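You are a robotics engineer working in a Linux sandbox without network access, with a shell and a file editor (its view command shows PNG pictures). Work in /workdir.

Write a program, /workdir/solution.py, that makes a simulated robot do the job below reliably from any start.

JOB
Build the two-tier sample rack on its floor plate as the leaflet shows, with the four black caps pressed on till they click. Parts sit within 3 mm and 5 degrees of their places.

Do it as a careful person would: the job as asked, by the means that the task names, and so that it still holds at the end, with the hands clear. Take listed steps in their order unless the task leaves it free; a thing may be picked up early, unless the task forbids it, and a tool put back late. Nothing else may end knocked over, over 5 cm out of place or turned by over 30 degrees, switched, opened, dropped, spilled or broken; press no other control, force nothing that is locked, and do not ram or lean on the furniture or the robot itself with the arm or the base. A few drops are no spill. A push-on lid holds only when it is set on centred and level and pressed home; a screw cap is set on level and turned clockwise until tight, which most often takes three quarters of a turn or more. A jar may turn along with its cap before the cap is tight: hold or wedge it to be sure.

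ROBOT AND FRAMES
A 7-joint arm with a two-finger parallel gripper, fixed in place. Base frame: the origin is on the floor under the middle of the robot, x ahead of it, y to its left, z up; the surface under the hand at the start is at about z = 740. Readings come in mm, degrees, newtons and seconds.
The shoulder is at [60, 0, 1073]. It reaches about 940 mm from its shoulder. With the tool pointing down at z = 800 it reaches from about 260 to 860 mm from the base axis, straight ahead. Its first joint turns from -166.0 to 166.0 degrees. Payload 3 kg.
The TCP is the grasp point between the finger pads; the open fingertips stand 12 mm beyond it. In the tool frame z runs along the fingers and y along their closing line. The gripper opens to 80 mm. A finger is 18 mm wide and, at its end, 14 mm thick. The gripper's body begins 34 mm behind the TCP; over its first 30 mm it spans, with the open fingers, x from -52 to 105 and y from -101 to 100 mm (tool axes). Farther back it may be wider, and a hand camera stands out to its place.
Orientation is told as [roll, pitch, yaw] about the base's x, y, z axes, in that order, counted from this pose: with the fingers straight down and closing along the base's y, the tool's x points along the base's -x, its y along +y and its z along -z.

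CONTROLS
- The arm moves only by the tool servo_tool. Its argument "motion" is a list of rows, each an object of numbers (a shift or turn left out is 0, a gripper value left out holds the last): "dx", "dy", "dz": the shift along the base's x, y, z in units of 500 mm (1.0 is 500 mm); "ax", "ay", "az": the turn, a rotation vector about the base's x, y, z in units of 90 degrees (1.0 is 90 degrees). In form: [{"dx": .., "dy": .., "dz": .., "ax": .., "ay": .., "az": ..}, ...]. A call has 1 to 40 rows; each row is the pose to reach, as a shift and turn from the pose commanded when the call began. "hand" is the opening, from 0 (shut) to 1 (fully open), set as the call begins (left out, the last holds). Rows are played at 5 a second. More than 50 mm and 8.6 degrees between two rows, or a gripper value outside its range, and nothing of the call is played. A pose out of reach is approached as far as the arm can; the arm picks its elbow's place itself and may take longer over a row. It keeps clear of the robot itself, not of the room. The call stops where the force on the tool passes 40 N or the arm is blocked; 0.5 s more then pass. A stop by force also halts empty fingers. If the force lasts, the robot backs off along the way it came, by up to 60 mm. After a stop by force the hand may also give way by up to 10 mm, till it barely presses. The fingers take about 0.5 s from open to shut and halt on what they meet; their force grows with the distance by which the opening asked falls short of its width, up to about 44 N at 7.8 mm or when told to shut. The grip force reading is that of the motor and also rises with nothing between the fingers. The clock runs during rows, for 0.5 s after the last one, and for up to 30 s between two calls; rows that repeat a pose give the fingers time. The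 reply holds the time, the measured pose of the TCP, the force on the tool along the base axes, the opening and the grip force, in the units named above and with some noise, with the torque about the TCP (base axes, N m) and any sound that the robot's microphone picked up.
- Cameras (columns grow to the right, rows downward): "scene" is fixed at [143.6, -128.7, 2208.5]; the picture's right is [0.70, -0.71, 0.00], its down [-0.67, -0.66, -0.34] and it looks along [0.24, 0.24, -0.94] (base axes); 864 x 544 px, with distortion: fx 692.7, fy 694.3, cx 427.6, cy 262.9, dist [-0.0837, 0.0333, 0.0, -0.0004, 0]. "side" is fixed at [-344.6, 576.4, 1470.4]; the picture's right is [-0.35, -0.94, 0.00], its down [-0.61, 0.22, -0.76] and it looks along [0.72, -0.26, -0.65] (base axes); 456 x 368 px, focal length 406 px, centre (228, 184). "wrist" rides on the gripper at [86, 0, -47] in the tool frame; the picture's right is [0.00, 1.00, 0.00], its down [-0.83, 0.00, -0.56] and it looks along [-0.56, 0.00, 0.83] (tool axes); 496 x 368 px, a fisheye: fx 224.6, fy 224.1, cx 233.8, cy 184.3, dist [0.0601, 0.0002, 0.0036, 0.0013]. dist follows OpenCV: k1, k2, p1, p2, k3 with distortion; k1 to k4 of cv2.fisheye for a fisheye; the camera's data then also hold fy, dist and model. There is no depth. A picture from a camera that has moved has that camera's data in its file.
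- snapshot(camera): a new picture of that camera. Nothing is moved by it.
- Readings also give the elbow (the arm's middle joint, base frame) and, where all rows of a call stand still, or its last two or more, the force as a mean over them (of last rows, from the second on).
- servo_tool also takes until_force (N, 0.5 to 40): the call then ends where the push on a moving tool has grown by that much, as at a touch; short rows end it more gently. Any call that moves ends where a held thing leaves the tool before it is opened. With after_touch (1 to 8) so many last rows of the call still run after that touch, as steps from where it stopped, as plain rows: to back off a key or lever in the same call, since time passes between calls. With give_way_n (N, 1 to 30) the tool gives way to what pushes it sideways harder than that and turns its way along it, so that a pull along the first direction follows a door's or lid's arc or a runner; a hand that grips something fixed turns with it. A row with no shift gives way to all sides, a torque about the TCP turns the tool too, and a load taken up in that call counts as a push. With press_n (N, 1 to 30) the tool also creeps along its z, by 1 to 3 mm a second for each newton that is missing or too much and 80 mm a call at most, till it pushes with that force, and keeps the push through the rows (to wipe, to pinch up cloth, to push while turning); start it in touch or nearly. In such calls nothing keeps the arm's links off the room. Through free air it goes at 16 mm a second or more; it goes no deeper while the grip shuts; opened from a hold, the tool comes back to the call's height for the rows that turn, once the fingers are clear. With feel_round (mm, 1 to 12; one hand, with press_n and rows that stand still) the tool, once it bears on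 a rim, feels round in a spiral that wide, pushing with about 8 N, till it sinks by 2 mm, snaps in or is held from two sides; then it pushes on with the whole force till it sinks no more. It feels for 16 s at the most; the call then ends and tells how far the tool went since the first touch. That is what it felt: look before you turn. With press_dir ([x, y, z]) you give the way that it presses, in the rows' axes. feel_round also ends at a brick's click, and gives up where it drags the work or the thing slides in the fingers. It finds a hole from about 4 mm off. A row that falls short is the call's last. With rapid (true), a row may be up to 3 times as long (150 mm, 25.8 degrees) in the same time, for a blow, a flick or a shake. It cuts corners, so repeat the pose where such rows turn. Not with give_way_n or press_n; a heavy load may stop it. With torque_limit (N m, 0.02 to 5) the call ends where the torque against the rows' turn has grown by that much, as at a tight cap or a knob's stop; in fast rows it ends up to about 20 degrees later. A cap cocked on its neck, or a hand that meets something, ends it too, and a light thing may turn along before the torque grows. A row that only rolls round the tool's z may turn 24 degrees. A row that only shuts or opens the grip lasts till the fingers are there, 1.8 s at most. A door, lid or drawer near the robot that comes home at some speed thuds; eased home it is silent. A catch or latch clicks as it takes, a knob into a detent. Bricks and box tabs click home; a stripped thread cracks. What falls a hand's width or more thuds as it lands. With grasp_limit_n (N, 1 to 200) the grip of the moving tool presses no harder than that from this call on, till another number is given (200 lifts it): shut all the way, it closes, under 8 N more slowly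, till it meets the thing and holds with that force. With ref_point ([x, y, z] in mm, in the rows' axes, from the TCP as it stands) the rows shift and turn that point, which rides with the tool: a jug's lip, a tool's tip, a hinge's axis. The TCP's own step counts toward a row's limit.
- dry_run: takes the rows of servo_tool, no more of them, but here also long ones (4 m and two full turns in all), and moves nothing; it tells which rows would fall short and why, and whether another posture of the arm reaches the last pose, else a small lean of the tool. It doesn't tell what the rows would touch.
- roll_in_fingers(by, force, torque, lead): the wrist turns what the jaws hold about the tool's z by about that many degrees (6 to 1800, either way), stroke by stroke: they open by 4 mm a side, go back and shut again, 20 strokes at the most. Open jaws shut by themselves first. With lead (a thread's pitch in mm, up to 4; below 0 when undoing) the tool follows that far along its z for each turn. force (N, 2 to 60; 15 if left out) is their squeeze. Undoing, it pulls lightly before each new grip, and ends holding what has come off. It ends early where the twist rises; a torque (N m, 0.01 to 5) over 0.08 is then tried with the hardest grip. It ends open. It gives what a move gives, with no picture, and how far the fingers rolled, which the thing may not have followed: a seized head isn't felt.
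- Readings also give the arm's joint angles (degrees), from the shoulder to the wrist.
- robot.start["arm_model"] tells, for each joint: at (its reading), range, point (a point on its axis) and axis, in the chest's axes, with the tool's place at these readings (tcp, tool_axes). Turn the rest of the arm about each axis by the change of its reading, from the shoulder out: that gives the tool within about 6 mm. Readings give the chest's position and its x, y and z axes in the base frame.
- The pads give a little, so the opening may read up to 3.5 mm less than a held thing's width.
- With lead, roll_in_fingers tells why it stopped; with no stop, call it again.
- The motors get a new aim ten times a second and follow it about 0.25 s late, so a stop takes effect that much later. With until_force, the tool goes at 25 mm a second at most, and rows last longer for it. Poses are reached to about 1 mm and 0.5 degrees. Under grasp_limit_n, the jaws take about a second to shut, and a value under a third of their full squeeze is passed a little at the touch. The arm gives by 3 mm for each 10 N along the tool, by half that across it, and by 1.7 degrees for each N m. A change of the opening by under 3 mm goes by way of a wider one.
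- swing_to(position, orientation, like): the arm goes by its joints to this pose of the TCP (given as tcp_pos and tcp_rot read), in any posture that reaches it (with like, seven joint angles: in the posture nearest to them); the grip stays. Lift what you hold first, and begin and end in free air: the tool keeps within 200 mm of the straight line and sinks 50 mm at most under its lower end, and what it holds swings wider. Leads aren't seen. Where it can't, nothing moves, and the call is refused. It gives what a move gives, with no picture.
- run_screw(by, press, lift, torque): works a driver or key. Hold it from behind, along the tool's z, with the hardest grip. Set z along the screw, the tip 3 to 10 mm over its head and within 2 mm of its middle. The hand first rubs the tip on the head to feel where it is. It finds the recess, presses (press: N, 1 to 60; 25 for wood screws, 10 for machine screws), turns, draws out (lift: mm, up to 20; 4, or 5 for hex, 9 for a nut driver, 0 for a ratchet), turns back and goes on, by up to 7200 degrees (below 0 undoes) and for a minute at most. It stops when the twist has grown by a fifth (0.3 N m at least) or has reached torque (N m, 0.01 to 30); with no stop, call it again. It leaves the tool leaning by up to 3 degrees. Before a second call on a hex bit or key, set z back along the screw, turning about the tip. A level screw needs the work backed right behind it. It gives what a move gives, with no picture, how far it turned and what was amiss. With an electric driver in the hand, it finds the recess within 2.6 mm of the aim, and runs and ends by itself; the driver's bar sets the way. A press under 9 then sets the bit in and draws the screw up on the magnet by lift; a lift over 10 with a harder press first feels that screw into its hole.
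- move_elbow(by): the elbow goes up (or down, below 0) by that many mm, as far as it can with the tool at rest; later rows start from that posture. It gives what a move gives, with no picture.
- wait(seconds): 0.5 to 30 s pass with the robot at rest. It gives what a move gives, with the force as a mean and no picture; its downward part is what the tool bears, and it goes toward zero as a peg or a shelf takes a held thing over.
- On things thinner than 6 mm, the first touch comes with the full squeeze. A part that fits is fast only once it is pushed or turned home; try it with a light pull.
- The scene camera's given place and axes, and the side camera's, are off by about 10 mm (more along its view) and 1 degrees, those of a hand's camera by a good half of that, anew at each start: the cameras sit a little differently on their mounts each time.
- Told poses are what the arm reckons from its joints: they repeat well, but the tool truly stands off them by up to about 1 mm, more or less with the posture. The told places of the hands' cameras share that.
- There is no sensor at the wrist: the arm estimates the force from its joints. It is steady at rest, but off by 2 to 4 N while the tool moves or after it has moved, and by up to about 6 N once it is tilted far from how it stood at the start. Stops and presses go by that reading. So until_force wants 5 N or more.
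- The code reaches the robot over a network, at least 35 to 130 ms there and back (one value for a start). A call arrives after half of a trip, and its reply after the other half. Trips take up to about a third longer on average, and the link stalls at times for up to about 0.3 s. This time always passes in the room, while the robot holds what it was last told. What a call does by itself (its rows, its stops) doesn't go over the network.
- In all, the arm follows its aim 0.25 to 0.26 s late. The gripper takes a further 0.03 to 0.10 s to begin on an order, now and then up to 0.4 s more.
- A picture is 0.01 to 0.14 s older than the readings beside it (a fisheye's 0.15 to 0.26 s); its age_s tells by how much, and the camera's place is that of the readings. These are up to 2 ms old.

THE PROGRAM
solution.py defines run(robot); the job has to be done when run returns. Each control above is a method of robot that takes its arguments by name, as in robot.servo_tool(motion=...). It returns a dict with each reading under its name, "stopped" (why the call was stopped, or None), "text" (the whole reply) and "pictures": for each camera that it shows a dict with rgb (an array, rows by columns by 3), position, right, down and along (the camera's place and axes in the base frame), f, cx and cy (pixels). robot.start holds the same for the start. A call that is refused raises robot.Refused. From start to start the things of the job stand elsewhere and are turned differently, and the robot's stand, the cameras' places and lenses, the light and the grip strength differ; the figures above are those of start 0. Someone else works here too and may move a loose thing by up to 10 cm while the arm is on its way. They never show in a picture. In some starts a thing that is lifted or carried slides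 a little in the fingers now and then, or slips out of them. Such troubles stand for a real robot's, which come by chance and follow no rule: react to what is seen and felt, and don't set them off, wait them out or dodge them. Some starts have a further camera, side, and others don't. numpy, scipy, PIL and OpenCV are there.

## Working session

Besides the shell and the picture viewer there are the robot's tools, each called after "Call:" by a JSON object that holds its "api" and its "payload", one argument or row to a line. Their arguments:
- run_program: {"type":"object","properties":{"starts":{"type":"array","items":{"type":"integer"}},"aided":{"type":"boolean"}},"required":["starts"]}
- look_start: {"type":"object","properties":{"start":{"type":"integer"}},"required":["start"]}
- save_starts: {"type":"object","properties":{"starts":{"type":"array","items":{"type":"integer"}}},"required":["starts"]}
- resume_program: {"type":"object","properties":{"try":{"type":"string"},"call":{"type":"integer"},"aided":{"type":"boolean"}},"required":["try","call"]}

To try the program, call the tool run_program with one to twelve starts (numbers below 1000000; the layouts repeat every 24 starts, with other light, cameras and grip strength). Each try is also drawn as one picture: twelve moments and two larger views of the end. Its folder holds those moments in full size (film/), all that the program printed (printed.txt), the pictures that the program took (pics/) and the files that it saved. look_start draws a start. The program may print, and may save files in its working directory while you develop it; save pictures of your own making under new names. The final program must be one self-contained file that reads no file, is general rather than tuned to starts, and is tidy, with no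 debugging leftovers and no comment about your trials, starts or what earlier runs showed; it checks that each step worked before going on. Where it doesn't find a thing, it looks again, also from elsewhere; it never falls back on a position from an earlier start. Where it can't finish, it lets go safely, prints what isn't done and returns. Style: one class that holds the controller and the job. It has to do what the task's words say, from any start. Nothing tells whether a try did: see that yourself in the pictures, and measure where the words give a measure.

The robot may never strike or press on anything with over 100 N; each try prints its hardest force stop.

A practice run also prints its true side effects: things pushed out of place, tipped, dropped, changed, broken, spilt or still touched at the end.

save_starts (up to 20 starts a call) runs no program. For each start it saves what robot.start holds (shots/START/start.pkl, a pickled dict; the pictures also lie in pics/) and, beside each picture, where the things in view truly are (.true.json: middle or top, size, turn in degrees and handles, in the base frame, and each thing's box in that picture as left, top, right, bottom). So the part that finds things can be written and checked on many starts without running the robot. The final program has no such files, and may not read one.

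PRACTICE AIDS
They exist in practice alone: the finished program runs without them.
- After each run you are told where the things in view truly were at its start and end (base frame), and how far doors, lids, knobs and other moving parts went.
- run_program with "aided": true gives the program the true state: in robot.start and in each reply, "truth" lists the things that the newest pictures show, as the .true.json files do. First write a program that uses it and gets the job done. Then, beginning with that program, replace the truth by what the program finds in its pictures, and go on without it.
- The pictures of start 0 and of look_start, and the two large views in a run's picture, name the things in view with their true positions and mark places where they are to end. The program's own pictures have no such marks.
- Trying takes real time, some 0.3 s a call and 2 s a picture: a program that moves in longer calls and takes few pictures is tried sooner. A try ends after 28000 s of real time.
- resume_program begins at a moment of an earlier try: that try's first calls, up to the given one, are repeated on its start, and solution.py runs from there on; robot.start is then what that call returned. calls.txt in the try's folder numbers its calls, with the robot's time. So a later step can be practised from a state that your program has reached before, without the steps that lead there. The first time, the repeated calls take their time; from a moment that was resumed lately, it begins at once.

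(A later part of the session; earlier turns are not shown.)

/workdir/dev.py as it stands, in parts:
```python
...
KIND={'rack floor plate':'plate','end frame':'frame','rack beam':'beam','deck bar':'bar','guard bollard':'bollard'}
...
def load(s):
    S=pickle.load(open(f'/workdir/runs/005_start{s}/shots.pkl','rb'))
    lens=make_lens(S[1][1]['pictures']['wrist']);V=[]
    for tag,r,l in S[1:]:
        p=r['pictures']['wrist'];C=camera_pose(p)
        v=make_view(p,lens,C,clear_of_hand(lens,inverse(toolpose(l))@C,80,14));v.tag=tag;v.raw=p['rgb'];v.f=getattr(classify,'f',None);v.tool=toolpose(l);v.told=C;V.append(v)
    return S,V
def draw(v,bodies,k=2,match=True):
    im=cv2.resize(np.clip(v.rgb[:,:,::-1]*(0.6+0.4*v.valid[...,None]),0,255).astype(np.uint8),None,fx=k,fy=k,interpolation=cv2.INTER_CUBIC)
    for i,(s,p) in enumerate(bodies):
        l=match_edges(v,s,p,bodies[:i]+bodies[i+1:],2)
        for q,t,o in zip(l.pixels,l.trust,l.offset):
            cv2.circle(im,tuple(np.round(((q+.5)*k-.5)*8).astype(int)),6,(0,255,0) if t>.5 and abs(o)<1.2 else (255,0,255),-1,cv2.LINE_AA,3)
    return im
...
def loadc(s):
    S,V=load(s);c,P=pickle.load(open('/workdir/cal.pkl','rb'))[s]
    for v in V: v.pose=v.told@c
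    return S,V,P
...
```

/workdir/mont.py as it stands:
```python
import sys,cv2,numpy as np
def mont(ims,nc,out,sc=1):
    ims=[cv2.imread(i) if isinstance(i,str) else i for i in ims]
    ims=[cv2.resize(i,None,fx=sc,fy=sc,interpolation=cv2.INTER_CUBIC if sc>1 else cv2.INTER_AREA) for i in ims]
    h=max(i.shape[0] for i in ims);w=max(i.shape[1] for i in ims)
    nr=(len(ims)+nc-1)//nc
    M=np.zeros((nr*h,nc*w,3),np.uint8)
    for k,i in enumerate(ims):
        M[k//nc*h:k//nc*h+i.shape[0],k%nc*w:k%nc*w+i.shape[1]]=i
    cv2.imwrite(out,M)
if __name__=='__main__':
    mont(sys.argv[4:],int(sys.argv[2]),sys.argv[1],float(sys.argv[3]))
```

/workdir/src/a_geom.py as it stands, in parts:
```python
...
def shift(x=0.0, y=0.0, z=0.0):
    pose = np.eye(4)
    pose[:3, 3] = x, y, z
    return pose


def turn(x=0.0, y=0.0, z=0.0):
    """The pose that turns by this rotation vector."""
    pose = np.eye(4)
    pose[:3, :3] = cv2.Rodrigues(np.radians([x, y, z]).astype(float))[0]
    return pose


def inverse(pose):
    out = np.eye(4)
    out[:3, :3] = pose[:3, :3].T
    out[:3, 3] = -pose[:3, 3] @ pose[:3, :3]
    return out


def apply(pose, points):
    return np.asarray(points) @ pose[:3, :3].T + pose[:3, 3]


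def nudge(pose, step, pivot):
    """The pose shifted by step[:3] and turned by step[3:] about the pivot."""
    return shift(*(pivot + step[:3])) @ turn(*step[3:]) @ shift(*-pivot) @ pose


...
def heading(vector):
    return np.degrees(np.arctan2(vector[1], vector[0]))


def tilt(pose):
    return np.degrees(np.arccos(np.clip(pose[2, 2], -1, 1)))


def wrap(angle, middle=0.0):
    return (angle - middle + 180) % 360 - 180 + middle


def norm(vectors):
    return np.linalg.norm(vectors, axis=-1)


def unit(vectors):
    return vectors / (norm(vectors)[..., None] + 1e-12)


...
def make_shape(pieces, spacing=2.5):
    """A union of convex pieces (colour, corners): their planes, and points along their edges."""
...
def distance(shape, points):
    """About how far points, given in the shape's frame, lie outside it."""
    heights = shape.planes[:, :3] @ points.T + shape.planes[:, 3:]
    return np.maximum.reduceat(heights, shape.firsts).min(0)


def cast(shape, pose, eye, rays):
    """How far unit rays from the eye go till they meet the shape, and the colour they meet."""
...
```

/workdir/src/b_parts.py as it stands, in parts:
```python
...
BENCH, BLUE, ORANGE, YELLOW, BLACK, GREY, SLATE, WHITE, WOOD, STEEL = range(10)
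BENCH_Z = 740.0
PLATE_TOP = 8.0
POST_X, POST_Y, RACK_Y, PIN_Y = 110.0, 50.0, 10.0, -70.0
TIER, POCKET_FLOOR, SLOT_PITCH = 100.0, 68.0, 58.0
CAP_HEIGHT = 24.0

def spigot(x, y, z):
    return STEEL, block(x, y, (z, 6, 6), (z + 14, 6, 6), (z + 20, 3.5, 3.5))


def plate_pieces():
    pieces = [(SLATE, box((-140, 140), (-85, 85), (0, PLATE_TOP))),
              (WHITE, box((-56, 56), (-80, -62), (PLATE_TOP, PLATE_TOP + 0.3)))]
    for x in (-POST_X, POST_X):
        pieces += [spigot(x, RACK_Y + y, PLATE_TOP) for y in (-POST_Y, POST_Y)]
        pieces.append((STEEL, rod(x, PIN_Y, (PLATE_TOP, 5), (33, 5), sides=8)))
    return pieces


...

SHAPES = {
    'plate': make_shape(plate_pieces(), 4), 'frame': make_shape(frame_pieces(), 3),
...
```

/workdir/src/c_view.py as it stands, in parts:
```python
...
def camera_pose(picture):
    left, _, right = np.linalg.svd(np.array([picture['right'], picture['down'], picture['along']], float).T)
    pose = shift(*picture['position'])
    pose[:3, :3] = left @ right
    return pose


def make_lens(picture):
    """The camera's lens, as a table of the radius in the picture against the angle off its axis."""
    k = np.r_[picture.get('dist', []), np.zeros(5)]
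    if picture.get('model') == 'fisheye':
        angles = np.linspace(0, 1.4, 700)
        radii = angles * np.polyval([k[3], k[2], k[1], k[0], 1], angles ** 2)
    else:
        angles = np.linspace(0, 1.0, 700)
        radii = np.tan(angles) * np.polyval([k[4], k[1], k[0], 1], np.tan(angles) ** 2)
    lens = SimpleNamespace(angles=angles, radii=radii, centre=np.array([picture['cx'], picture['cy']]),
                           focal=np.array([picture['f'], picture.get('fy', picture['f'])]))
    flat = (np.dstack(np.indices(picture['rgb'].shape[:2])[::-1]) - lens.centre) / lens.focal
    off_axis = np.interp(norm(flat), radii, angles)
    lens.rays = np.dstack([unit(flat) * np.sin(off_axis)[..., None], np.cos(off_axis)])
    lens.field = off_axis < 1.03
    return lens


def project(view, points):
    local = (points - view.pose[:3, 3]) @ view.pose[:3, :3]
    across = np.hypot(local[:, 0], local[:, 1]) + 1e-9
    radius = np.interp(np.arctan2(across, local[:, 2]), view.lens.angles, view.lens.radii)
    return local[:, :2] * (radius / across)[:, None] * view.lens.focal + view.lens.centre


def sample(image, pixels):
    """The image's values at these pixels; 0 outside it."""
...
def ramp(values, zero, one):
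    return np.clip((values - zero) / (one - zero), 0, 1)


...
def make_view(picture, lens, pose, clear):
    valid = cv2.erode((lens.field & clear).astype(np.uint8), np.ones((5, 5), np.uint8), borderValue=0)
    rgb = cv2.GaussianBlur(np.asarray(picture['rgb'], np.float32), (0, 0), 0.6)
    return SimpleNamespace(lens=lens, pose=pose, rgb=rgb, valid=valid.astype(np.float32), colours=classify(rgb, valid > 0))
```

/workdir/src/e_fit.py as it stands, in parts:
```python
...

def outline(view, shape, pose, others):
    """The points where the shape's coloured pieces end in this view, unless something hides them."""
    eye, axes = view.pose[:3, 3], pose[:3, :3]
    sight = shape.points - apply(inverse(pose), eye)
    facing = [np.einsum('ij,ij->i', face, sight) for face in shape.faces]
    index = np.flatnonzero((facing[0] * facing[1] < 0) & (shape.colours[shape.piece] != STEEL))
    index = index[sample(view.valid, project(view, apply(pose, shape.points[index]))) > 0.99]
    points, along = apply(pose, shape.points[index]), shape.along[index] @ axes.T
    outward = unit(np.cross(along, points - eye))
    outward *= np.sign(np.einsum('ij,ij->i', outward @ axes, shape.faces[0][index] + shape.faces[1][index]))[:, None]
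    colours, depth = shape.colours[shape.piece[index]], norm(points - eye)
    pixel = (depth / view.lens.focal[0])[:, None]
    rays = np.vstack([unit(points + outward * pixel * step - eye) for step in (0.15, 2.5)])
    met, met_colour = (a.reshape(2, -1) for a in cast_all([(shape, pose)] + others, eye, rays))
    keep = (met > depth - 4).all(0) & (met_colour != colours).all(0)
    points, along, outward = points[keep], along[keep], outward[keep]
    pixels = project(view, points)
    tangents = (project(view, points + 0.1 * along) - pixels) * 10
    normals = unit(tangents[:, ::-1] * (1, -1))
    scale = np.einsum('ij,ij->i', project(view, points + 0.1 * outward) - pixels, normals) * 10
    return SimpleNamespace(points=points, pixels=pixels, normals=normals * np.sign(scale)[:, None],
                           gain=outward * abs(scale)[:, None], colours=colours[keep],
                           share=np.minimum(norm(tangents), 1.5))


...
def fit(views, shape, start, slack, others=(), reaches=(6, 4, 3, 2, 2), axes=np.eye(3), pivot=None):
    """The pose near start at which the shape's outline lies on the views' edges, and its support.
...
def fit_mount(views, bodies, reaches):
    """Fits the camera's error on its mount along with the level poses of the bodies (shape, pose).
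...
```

View /workdir/v/a.png

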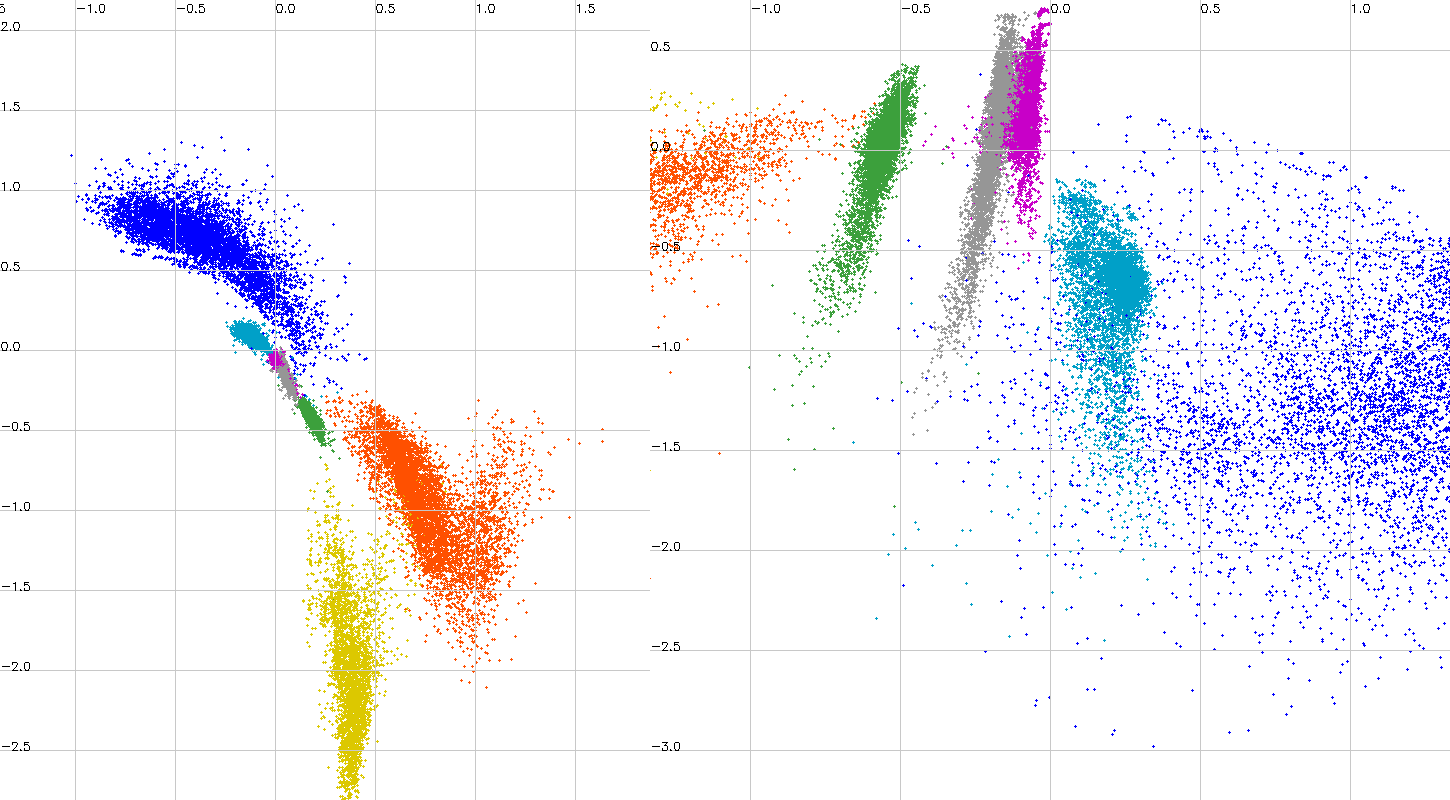

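```bash
cd /workdir; cat > src/d_colour.py <<'E'
def tones(rgb):
    """Red against green, blue against green, and green, as logarithms."""
    red, green, blue = np.moveaxis(np.log(np.asarray(rgb, np.float32) + 8), -1, 0)
    return np.array([red - green, blue - green, green])


def bench_tone(pictures):
    """The tones of the bench top, the commonest bright tan in these pictures: it tells the colour cast."""
    rgb = np.vstack([cv2.blur(np.asarray(p['rgb'], np.float32), (3, 3))[::3, ::3].reshape(-1, 3) for p in pictures])
    found = tones(rgb[(rgb[:, 1] > 0.6 * np.percentile(rgb[:, 1], 85)) & (rgb[:, 0] < 250)])
    found = found[:, (found[0] > 0) & (found[0] < 0.4) & (found[1] > -0.7) & (found[1] < -0.24)]
    return np.median(found, axis=1) if found.shape[1] > 200 else np.array([0.17, -0.4, 5.1])


def classify(rgb, bench):
    """For each colour of the kit, how well each pixel matches it, from 0 to 1."""
    warm, cool, light = tones(rgb) - (bench - (0.17, -0.4, 0)).astype(np.float32)[:, None, None]
    redder, bluer = warm - 0.17 + 0.055 * light, cool + 0.4 - 0.17 * light
    neutral = ramp(cool - warm, -0.42, -0.25) * ramp(cool - warm, 0.15, 0.03)
    match = np.zeros((STEEL,) + light.shape, np.float32)
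    match[BLUE] = ramp(cool + 0.3 * warm, 0.1, 0.25)
    match[ORANGE] = ramp(warm + 0.22 * cool, 0.2, 0.32) * ramp(light + warm, -1.9, -1.5)
    match[YELLOW] = ramp(cool + 2 * warm, -0.25, -0.5) * ramp(warm, 0.12, 0.22) * ramp(light, -1.9, -1.5)
    match[BENCH] = ramp(abs(redder), 0.075, 0.04) * ramp(abs(bluer), 0.17, 0.1) * ramp(light, -1.2, -0.7)
    match[WOOD] = ramp(redder, 0.04, 0.08) * ramp(light, -1.5, -1.1) * (1 - match[ORANGE]) * (1 - match[YELLOW])
    match[BLACK] = np.maximum(ramp(light, -0.7, -1.7), neutral * ramp(light, -0.15, -0.4))
    match[BLACK] *= 1 - match[[BLUE, ORANGE, YELLOW]].max(0)
    match[GREY] = ramp(bluer, 0.12, 0.2) * ramp(cool - warm, 0.12, 0.02) * ramp(light, -1.3, -0.6) * ramp(warm, 0.2, 0.1)
    match[WHITE] = ramp(bluer, 0.08, 0.16) * ramp(cool - warm, 0, -0.1) * ramp(light, -1.2, -0.5) * ramp(warm, 0.2, 0.1)
    match[SLATE] = np.maximum(ramp(cool - warm, -0.1, 0.05) * ramp(light, 0, -0.2), 0.5 * ramp(light, -1.1, -1.6))
    match[SLATE] *= 1 - match[BLUE]
    return match


E
python3 - <<'E'
s=open('src/c_view.py').read()
s=s.replace("colours=classify(rgb, valid > 0))","colours=classify(rgb, lens.bench))").replace("    lens.field = off_axis < 1.03\n","    lens.field, lens.bench = off_axis < 1.03, bench_tone([picture])\n")
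open('src/c_view.py','w').write(s)
s=open('dev.py').read()
s=s.replace("['wrist']);V=[]","['wrist']);V=[];lens.bench=bench_tone([a[1]['pictures']['wrist'] for a in S[1:17]])")
s+='''
PAL=np.array([(60,130,60),(255,0,0),(0,80,255),(0,230,230),(90,0,90),(255,150,255),(200,160,0),(255,255,255),(20,70,130)],float)
def seg(v): return (np.clip(np.tensordot(v.colours,PAL,(0,0))/np.maximum(1,v.colours.sum(0))[...,None],0,255)*(0.4+0.6*v.valid[...,None])).astype(np.uint8)
'''
open('dev.py','w').write(s)
E
cat > t4.py <<'E'
from dev import *
ims=[]
for s,i in zip((28,30,32,39,46,43,35,40),(1,9,1,1,18,19,20,16)):
    S,V,P=loadc(s);ims.append(seg(V[i]))
    b=np.array([bench_tone([a[1]['pictures']['wrist']]) for a in S]);print(V[0].lens.bench,b.min(0),b.max(0))
mont(ims,4,'v/a.png',.85)
E
python3 t4.py
```

```text
[ 0.16 -0.34  4.97] [ 0.15 -0.37  4.75] [ 0.17 -0.32  5.08]
[ 0.13 -0.36  5.22] [ 0.12 -0.38  4.98] [ 0.15 -0.35  5.32]
[ 0.15 -0.32  4.98] [ 0.15 -0.34  4.77] [ 0.16 -0.3   5.13]
[ 0.09 -0.35  4.85] [ 0.09 -0.39  4.62] [ 0.11 -0.33  4.96]
[ 0.13 -0.39  5.2 ] [ 0.12 -0.42  5.03] [ 0.14 -0.38  5.32]
[ 0.17 -0.39  4.96] [ 0.17 -0.4   4.78] [ 0.18 -0.37  5.06]
[ 0.15 -0.34  5.2 ] [ 0.14 -0.37  4.99] [ 0.16 -0.33  5.31]
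[ 0.13 -0.35  4.94] [ 0.12 -0.39  4.77] [ 0.14 -0.34  5.04]
```

View /workdir/v/a.png

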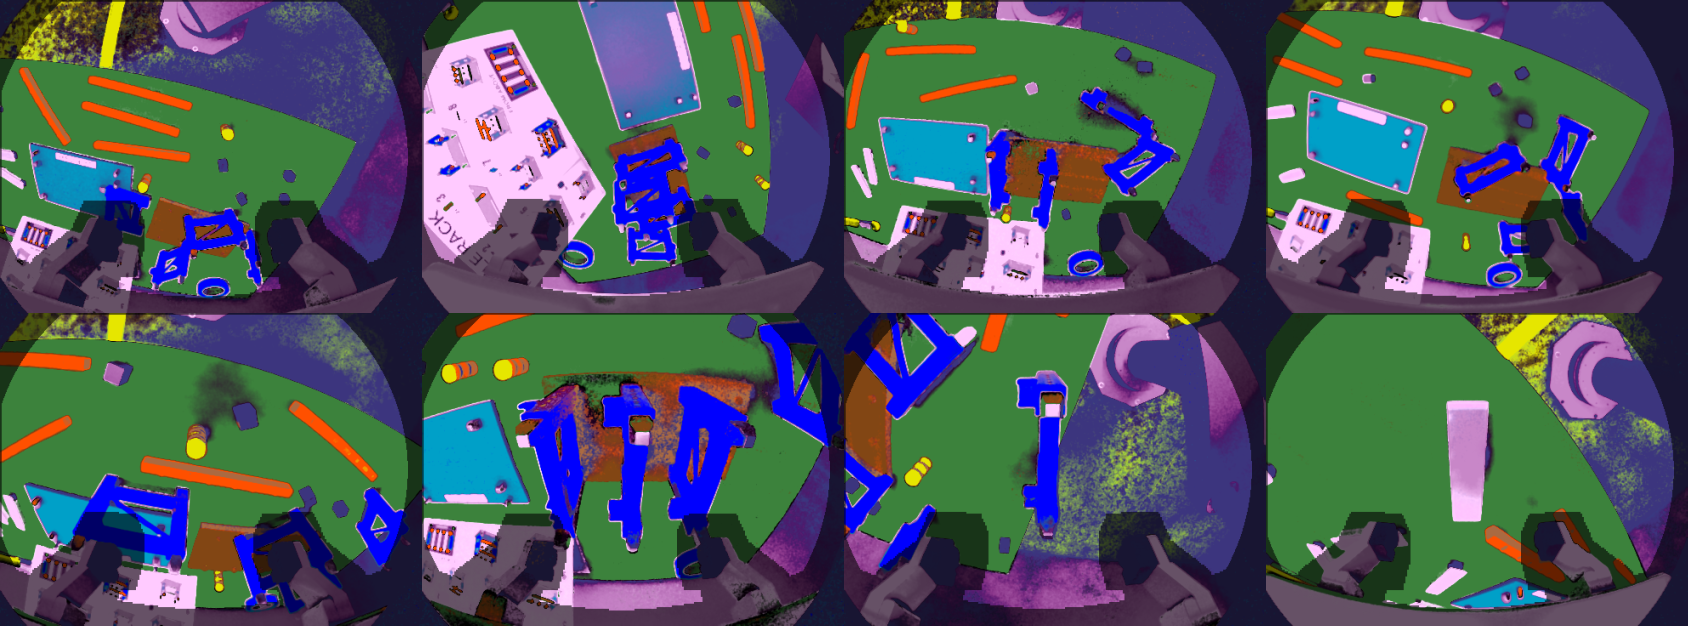

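```bash
cd /workdir; python3 - <<'E'
s=open('src/d_colour.py').read()
s=s.replace("ramp(cool + 2 * warm, -0.25, -0.5) * ramp(warm, 0.12, 0.22) * ramp(light, -1.9, -1.5)","ramp(cool + 2 * warm, 0.2, -0.15) * ramp(cool, -0.7, -0.95) * ramp(warm + 0.1 * light, 0.12, 0.22)")
open('src/d_colour.py','w').write(s)
s=open('src/b_parts.py').read()
s=s.replace("""1.5),
}
""","""1.5),
    'holder': make_shape(holder_pieces(), 4), 'leaflet': make_shape(leaflet_pieces(), 6),
}
KIT = {'frame': 4, 'beam': 4, 'bar': 6, 'bollard': 2, 'cap': 4}
# The turns in which a thing can come to rest; in the first it is upright.
RESTS = {
    'frame': [turn(), turn(0, -90), turn(0, 79), turn(0, 90), turn(0, 101), turn(0, -79), turn(0, -101),
              turn(9), turn(-9), turn(0, 25), turn(0, -25), turn(90), turn(-90)],
    'beam': [turn(), turn(90), turn(-90), turn(180)], 'bar': [turn(), turn(90), turn(-90), turn(180)],
    'bollard': [turn(), turn(0, 90), turn(0, 180)], 'cap': [turn(), turn(0, 90)], 'leaflet': [turn()],
}
""").replace("""SHAPES = {""","""def holder_pieces():
    return [(WOOD, box((-125, 125), (-70, 70), (0, HOLDER_TOP)))] + [
        (STEEL, rod(x, y, (HOLDER_TOP, 5), (HOLDER_TOP + 12, 5), sides=6))
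        for x in (-93, -31, 31, 93) for y in (-POST_Y, POST_Y)]


def leaflet_pieces():
    \"\"\"The leaflet leans back, toward +y, on a prop.\"\"\"
    return [(WHITE, apply(turn(-25), box((-210, 210), (0, 2), (0, 297)))),
            (STEEL, np.vstack([box((-170, 170), (6, 160), [0]), box((-170, 170), [85], [165])]))]


SHAPES = {""").replace("PLATE_TOP = 8.0","PLATE_TOP, HOLDER_TOP = 8.0, 15.0").replace("(PLATE_TOP, 5), (33, 5), sides=8","(PLATE_TOP, 5), (PIN_TOP, 5), sides=8").replace("CAP_HEIGHT = 24.0","PIN_TOP, SPIGOT_HEIGHT, CAP_HEIGHT = 33.0, 20.0, 24.0").replace("(z + 20, 3.5","(z + SPIGOT_HEIGHT, 3.5")
open('src/b_parts.py','w').write(s)
E
cat > src/f_find.py <<'E'
# ---------------------------------------------------------------- finding things

CELL = 4.0


def ground_grid(centre, radius, z):
    """The points of a level square grid, by x and y."""
    offsets = np.arange(-radius, radius + 1, CELL)
    x, y = np.meshgrid(centre[0] + offsets, centre[1] + offsets, indexing='ij')
    return np.dstack([x, y, np.full_like(x, z)])


def colour_sums(views, points, colours):
    """For each point, the number of views that show it, and the sum of each colour's match there."""
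    sums = np.zeros((len(colours) + 1, points[..., 0].size), np.float32)
    for view in views:
        pixels = project(view, points.reshape(-1, 3))
        for total, image in zip(sums, [view.valid] + [view.colours[colour] * view.valid for colour in colours]):
            total += sample(image, pixels)
    return sums.reshape((-1,) + points.shape[:-1])


def find_board(views, kind, centre, radius):
    """The rough pose of the rectangle on the bench that looks most like the plate or the holder."""
    shape = SHAPES[kind]
    half_x, half_y, top = shape.corners[:8].max(0)
    grid = ground_grid(centre, radius, BENCH_Z + top)
    seen, own, bench = colour_sums(views, grid, [shape.colours[0], BENCH])
    evidence = (own - bench) / (own + bench + 0.2 * seen + 0.3)
    size, middle, best = evidence.shape, (len(grid) - 1) / 2, (-np.inf, None)
    for yaw in range(0, 180, 3):
        turned = cv2.warpAffine(evidence, cv2.getRotationMatrix2D((middle, middle), -yaw, 1), size)
        inner, outer = (cv2.blur(turned, (int((half_y + rim) / CELL) * 2 + 1, int((half_x + rim) / CELL) * 2 + 1))
                        for rim in (0, 20))
        _, score, _, (column, row) = cv2.minMaxLoc(inner - 0.9 * outer)
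        if score > best[0]:
            best = score, turn(0, 0, yaw) @ shift((row - middle) * CELL, (column - middle) * CELL)
    return shift(*grid.mean((0, 1))[:2], BENCH_Z) @ best[1]


def label_forward(views, plate):
    """The plate's pose, turned so that its label lies where the views show it."""
    def whiteness(pose):
        return colour_sums(views, apply(pose, box(range(-50, 51, 5), (-76, -71, -66), [PLATE_TOP])), [WHITE])[1].sum()
    return max(plate, plate @ turn(0, 0, 180), key=whiteness)


def find_bench(views, centre):
    """The corners of the bench top."""
    grid = ground_grid(centre, 800, BENCH_Z)
    seen, bench = colour_sums(views, grid, [BENCH])
    labels, _ = ndimage.label(ndimage.binary_opening(bench > np.maximum(1.5, 0.5 * seen), iterations=2))
    top = grid[labels == np.bincount(labels.ravel())[1:].argmax() + 1]
    return cv2.boxPoints(cv2.minAreaRect(top[:, :2].astype(np.float32)))


def inside_by(corners, points):
    """How far points lie inside the rectangle with these corners."""
    sides = corners[[1, 3]] - corners[0]
    return (norm(sides) / 2 - abs((points[..., :2] - corners.mean(0)) @ unit(sides).T)).min(-1)


def carve(views, centre, radius, height, bench):
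    """A grid over the bench that tells for each colour how sure the views are that a cell is filled with it."""
    ground = ground_grid(centre, radius, BENCH_Z + CELL / 2)
    size = ground.shape[:2] + (int(height / CELL),)
    cells = np.argwhere(np.broadcast_to((inside_by(bench, ground) > -12)[..., None], size))
    empty = np.zeros(len(cells), np.float32)
    for view in views:
        empty += colour_sums([view], ground[0, 0] + cells * CELL, [BENCH])[1]
        cells, empty = cells[empty < 1.5 + 0.2 * len(views)], empty[empty < 1.5 + 0.2 * len(views)]
    colours = [BLUE, ORANGE, YELLOW, GREY, BLACK, WHITE]
    seen, *sums = colour_sums(views, ground[0, 0] + cells * CELL, colours)
    filled = {}
    for colour, own in zip(colours, sums):
        hidden = np.minimum(sum(total for total in sums[:4] if total is not own), seen - own)
        filled[colour] = np.full(size, -0.5, np.float32)
        filled[colour][tuple(cells.T)] = np.maximum((2 * own + hidden - seen) / (seen - 0.7 * hidden + 0.7), -0.5)
    return SimpleNamespace(origin=ground[0, 0], filled=filled)


@lru_cache(maxsize=None)
def probes(kind):
    """Points well spread through a thing's main colour, and points just outside the thing."""
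    shape, random = SHAPES[kind], np.random.default_rng(0)
    inner = []
    for number in np.flatnonzero(shape.colours == shape.colours[0]):
        edge = shape.points[shape.piece == number]
        inner.append(edge[random.integers(len(edge), size=(len(edge), 2))].mean(1) * 0.9 + edge.mean(0) * 0.1)
    outer = random.uniform(shape.corners.min(0) - 10, shape.corners.max(0) + 10, (6000, 3))
    spread = []
    for points, count in ((np.vstack(inner), 72), (outer[abs(distance(shape, outer) - 8) < 2], 48)):
        chosen, gaps = [], norm(points - points.mean(0))
        for _ in range(count):
            chosen.append(points[gaps.argmax()])
            gaps = np.minimum(gaps, norm(points - chosen[-1]))
        spread.append(np.array(chosen))
    return spread


def guess_poses(space, kind, count):
    """The resting poses, all unlike, in which a thing best matches the filled cells of its colour."""
    shape, (core, halo) = SHAPES[kind], probes(kind)
    filled = space.filled[shape.colours[0]]
    seeds = np.argwhere(filled > 0.25)
    seeds = seeds[np.random.default_rng(0).permutation(len(seeds))[:9000]]
    thick = core[distance(shape, core) <= np.percentile(distance(shape, core), 30)]
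    anchor = thick[norm(thick - shape.middle).argmin()]
    strides = np.array(filled.strides) // filled.itemsize

    def values(places, points):
        offsets = np.round(points / CELL).astype(int)
        levels = np.clip(places[:, 2:] + offsets[:, 2], 0, filled.shape[2] - 1)
        return filled.take((places[:, :2] @ strides[:2])[:, None] + offsets[:, :2] @ strides[:2] + levels, mode='clip')

    guesses = []
    for rest, yaw in product(RESTS[kind], range(0, 360, 6)):
        pose = turn(0, 0, yaw) @ rest @ shift(*-anchor)
        foot = (seeds[:, 2] + 0.5) * CELL + apply(pose, shape.corners)[:, 2].min()
        places, foot = seeds[foot > -CELL], foot[foot > -CELL]
        hanging = 0.004 * np.clip(foot, 0, 25)
        best = np.argsort(hanging - values(places, apply(pose, core[:14])).mean(1))[:200]
        scores = (values(places[best], apply(pose, core)).mean(1) - hanging[best]
                  - 0.7 * np.maximum(values(places[best], apply(pose, halo)), 0).mean(1))
        guesses += [(scores[i], shift(*space.origin + places[best[i]] * CELL) @ pose) for i in np.argsort(-scores)[:3]]
    chosen = []
    for score, pose in sorted(guesses, key=lambda guess: -guess[0])[:200]:
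        if score > 0.08 and len(chosen) < count and all(pose_gap(kind, pose, other) > 0.3 * shape.radius for other in chosen):
            chosen.append(pose)
    return chosen


def like_poses(kind, pose):
    """All poses in which a part is the same as in this one."""
    step = {'beam': 180, 'bar': 180, 'cap': 90, 'bollard': 15}.get(kind, 360)
    return [pose @ turn(0, 0, angle) for angle in range(0, 360, step)]


def pose_gap(kind, one, other):
    """How far the farthest corner of a part has to go from one pose to the other."""
    corners = SHAPES[kind].corners * ((0, 0, 1) if kind == 'bollard' else 1)
    return min(norm(apply(pose, corners) - apply(other, corners)).max() for pose in like_poses(kind, one)[:4])


def gap_below(kind, pose, others):
    """How far a part is from the nearest thing that could bear it."""
    points = apply(pose, SHAPES[kind].points)
    return min([points[:, 2].min() - BENCH_Z] + [distance(shape, apply(inverse(at), points)).min() for shape, at in others])


def settle(views, kind, guess, others):
    """Fits a loose thing. Where it lies flat on the bench, the plate or the holder, it is set exactly so."""
    shape = SHAPES[kind]
    middle = apply(guess, shape.middle)
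    others = [(s, at) for s, at in others if norm(apply(at, s.middle) - middle) < s.radius + shape.radius + 150]
    lean = {'frame': (8, 8), 'beam': (0.1, 3), 'bar': (3, 0.1)}.get(kind, (0.1, 0.1))
    axes = guess[:3, :3] if kind == 'frame' else turn(0, 0, heading(guess[:3, 0]))[:3, :3]
    pose, quality = fit(views, shape, guess, (8, 8, 4, *lean, 10), others, (6, 4, 3, 2), axes)
    up = pose[:3, abs(pose[2, :3]).argmax()]
    error = np.degrees(np.cross(up * np.sign(up[2]), (0, 0, 1)))
    level = nudge(pose, np.r_[0, 0, 0, error], middle)
    foot = apply(level, shape.corners)[:, 2].min() - BENCH_Z
    drop = min((height - foot for height in (0, PLATE_TOP, HOLDER_TOP)), key=abs)
    if norm(error) < 1.5 and abs(drop) < 3:
        return fit(views, shape, shift(0, 0, drop) @ level, LEVEL, others, (3, 2))
    return pose, quality


def clear_space(space, kind, pose):
    """Empties the cells that a thing which is known accounts for."""
    shape = SHAPES[kind]
    corners = (apply(pose, shape.corners) - space.origin) / CELL
    low = np.maximum(corners.min(0) - 3, 0).astype(int)
    high = np.minimum(corners.max(0) + 4, space.filled[BLUE].shape).astype(int)
    if (high > low).all():
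        cells = np.indices(high - low).reshape(3, -1).T + low
        gaps = distance(shape, apply(inverse(pose), space.origin + cells * CELL))
        for colour, filled in space.filled.items():
            own = tuple(cells[gaps < (7 if colour in shape.colours or kind == 'leaflet' else 1)].T)
            filled[own] = np.minimum(filled[own], -0.1)


def find(views, space, kind, count, others):
    """The poses of up to count things of a kind, besides the bodies (shape, pose) that are known."""
    found, misses = [], 0
    while len(found) < count and misses < 6:
        bodies = others + [(SHAPES[kind], pose) for pose in found]
        guesses = guess_poses(space, kind, 4)
        if not guesses:
            break
        fits = [settle(views, kind, guess, bodies) for guess in guesses]
        if kind == 'frame':
            best = max(fits, key=lambda result: result[1])[0] @ shift(0, 0, 50)
            fits += [settle(views, kind, best @ turn(*axis) @ shift(0, 0, -50), bodies) for axis in 180 * np.eye(3)]
        rated = [(quality - 0.03 * max(0, abs(gap_below(kind, pose, bodies)) - 3) - 0.02 * (tilt(pose) > 45), pose)
                 for pose, quality in fits]
        quality, pose = max(rated, key=lambda result: result[0])
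        find.log.append((kind, sorted([round(float(q), 2) for q, _ in rated])[::-1], pose[:3, 3].round().tolist()))  # DEV
        if quality > 0.45:
            found.append(pose)
        else:
            misses, pose = misses + 1, guesses[0]
        clear_space(space, kind, pose)
    return found


find.log = []  # DEV
E
sed -i 's/^def outline(view/LEVEL = (8, 8, 0.01, 0.005, 0.005, 10)\n\n\ndef outline(view/' src/e_fit.py
cat > t5.py <<'E'
from dev import *
for s in map(int,sys.argv[1:]):
    S,V=load(s);T=S[-1][1]['truth'];V=V[:16];t0=time.time();find.log.clear()
    st=S[0][1];V0=[]
    for n,p in st['pictures'].items():
        l=make_lens(p);V0.append(make_view(p,l,camera_pose(p),l.field))
    P0=find_board(V0,'plate',(400,0),700)
    P=label_forward(V,find_board(V,'plate',P0[:2,3],300))
    c,(P,)=fit_mount(V,[(SHAPES['plate'],P)],(14,10,6,4,3,2,2,2))
    W=[('plate',P)];B=lambda:[(SHAPES[k],p) for k,p in W]
    H,q=fit(V,SHAPES['holder'],find_board(V,'holder',P[:2,3],600),LEVEL,B());W.append(('holder',H))
    bench=find_bench(V,P[:2,3]);t1=time.time()
    sp=carve(V,P[:2,3],720,148,bench);t2=time.time()
    for k,p in W: clear_space(sp,k,p)
    for k,n in {'leaflet':1,**KIT}.items():
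        W+=[(k,p) for p in find(V,sp,k,n,B())]
    err={}
    for t in T:
        k=KIND[t['name']];c=[(norm(apply(p,SHAPES[k].middle)-t['centre']),p) for kk,p in W if kk==k]
        if not c: continue
        d,p=min(c,key=lambda a:a[0]);dy=wrap(heading(p[:3,0])-t['yaw'])
        if k in('beam','bar'): dy=wrap(2*dy)/2
        if k=='bollard' or t['tilt']>45: dy=0
        err[k]=np.maximum(err.get(k,0),[d,abs(dy),abs(tilt(p)-t['tilt'])]).round(1)
    print(s,'first %.0f'%norm(P0[:2,3]-P[:2,3]),'holder %.2f'%q,norm(bench[[1,3]]-bench[0]).round(),len(W),'t %.1f %.1f %.1f'%(t1-t0,t2-t1,time.time()-t2),' '.join(f'{k}{v}' for k,v in err.items()))
    print('   ',' '.join(f'{k[:2]}{q[0]}'+(f'/{[a for a in q if a<q[0]-.015][:1]}' if k=='frame' else '') for k,q,_ in find.log))
    pickle.dump((W,bench),open(f'v/w{s}.pkl','wb'))
    if len(sys.argv)==2: mont([draw(V[i],B()) for i in (1,8)],2,'v/a.png',.85)
E
python3 t5.py 28
```

```text
28 first 8 holder 0.34 [1288.  703.] 18 t 0.7 5.6 21.1 plate[1.2 0.3 0. ] frame[3.9 0.4 0.6] beam[1.2 0.6 0. ] bar[ 11.2   0.6 180. ] bollard[0.6 0.  0. ]
    le0.27 le0.18 le0.19 le0.24 le0.19 le0.25 fr0.9/[0.84] fr0.86/[0.76] fr0.85/[0.76] fr0.76/[0.57] be0.83 be0.95 be0.79 be0.78 ba0.72 ba0.97 ba0.85 ba0.81 ba0.93 ba0.7 bo0.49 bo0.48 ca0.21 ca0.34 ca0.21 ca0.34 ca0.23 ca0.06
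```

View /workdir/v/a.png

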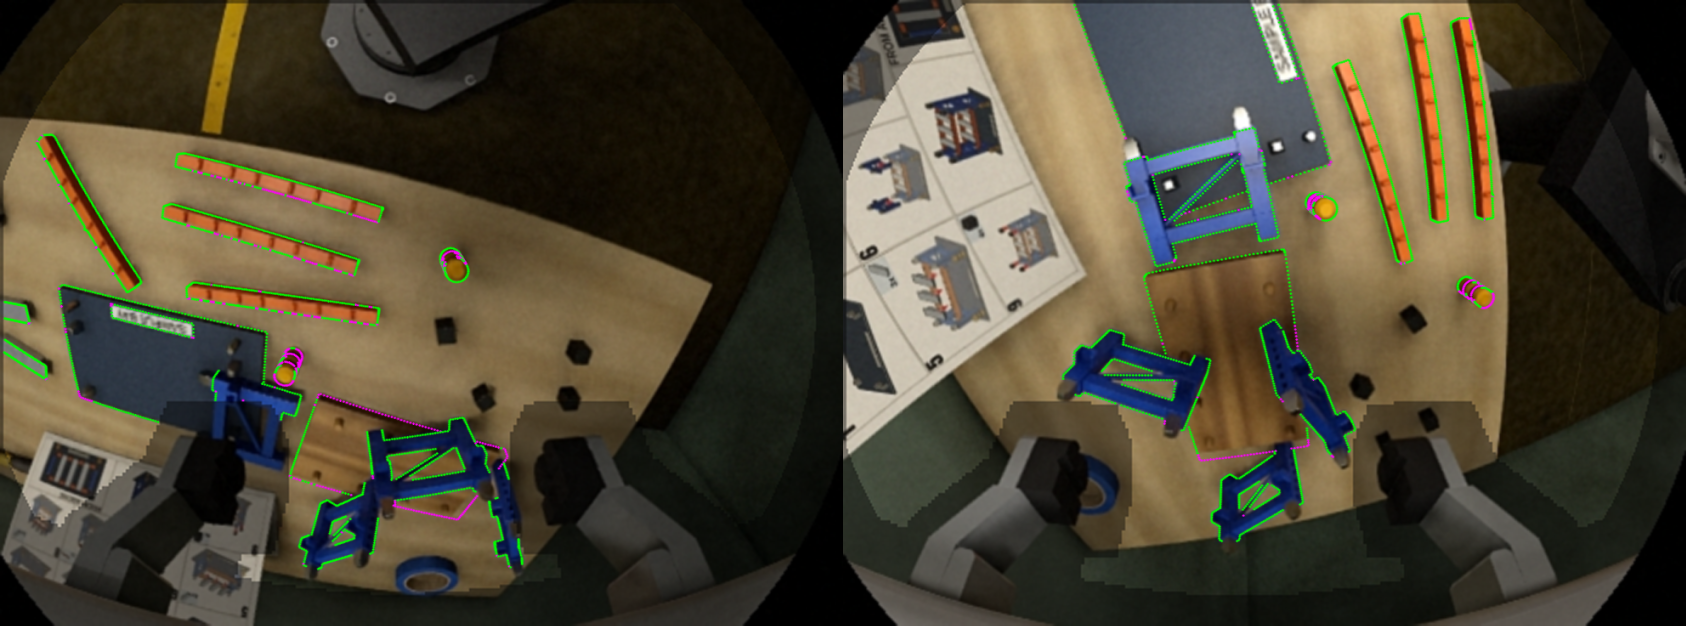

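```bash
cd /workdir && ls -la && ls src runs && wc -l src/*.py
```

```text
total 3432
drwxr-xr-x  8 agent agent    4096 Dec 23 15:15 .
drwxr-xr-x 22 root  root     4096 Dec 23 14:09 ..
-rw-r--r--  1 agent agent    4010 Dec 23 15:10 cal.pkl
-rw-r--r--  1 agent agent 3387816 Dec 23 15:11 col.pkl
-rw-r--r--  1 agent agent    3182 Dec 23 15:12 dev.py
-rw-r--r--  1 agent agent    1669 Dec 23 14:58 dims.py
-rw-r--r--  1 agent agent    1839 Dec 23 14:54 dims2.py
-rw-r--r--  1 agent agent     614 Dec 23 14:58 dims3.py
-rw-r--r--  1 agent agent     268 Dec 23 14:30 lf.py
-rw-r--r--  1 agent agent     578 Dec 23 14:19 mont.py
drwxr-xr-x  2 agent agent    4096 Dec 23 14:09 pics
drwxr-xr-x 16 agent agent    4096 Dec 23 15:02 runs
-rw-r--r--  1 agent agent     440 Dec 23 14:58 sc20.pkl
drwxr-xr-x 26 agent agent    4096 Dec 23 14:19 shots
-rw-r--r--  1 agent agent     545 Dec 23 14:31 show.py
-rw-r--r--  1 agent agent    4800 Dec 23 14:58 solution.py
drwxr-xr-x  2 agent agent    4096 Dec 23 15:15 src
drwxr-xr-x  3 agent agent    4096 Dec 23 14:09 start0
-rw-r--r--  1 agent agent     910 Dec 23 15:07 t1.py
-rw-r--r--  1 agent agent    1240 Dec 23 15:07 t2.py
-rw-r--r--  1 agent agent    1875 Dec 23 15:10 t3.py
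-rw-r--r--  1 agent agent     267 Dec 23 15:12 t4.py
-rw-r--r--  1 agent agent    1676 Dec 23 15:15 t5.py
-rw-r--r--  1 agent agent     246 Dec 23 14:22 tr.py
drwxr-xr-x  2 agent agent    4096 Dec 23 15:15 v
-rw-r--r--  1 agent agent     853 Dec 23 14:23 x1.py
-rw-r--r--  1 agent agent    2301 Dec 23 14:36 x2.py
-rw-r--r--  1 agent agent    1509 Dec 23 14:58 x3.py
-rw-r--r--  1 agent agent    3278 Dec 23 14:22 xl.py
runs:
003_start0
004_start20
005_start28
005_start29
005_start30
005_start31
005_start32
005_start33
005_start35
005_start36
005_start39
005_start40
005_start43
005_start46

src:
a_geom.py
b_parts.py
c_view.py
d_colour.py
e_fit.py
f_find.py
  148 src/a_geom.py
   94 src/b_parts.py
   62 src/c_view.py
   34 src/d_colour.py
  112 src/e_fit.py
  207 src/f_find.py
  657 total
```

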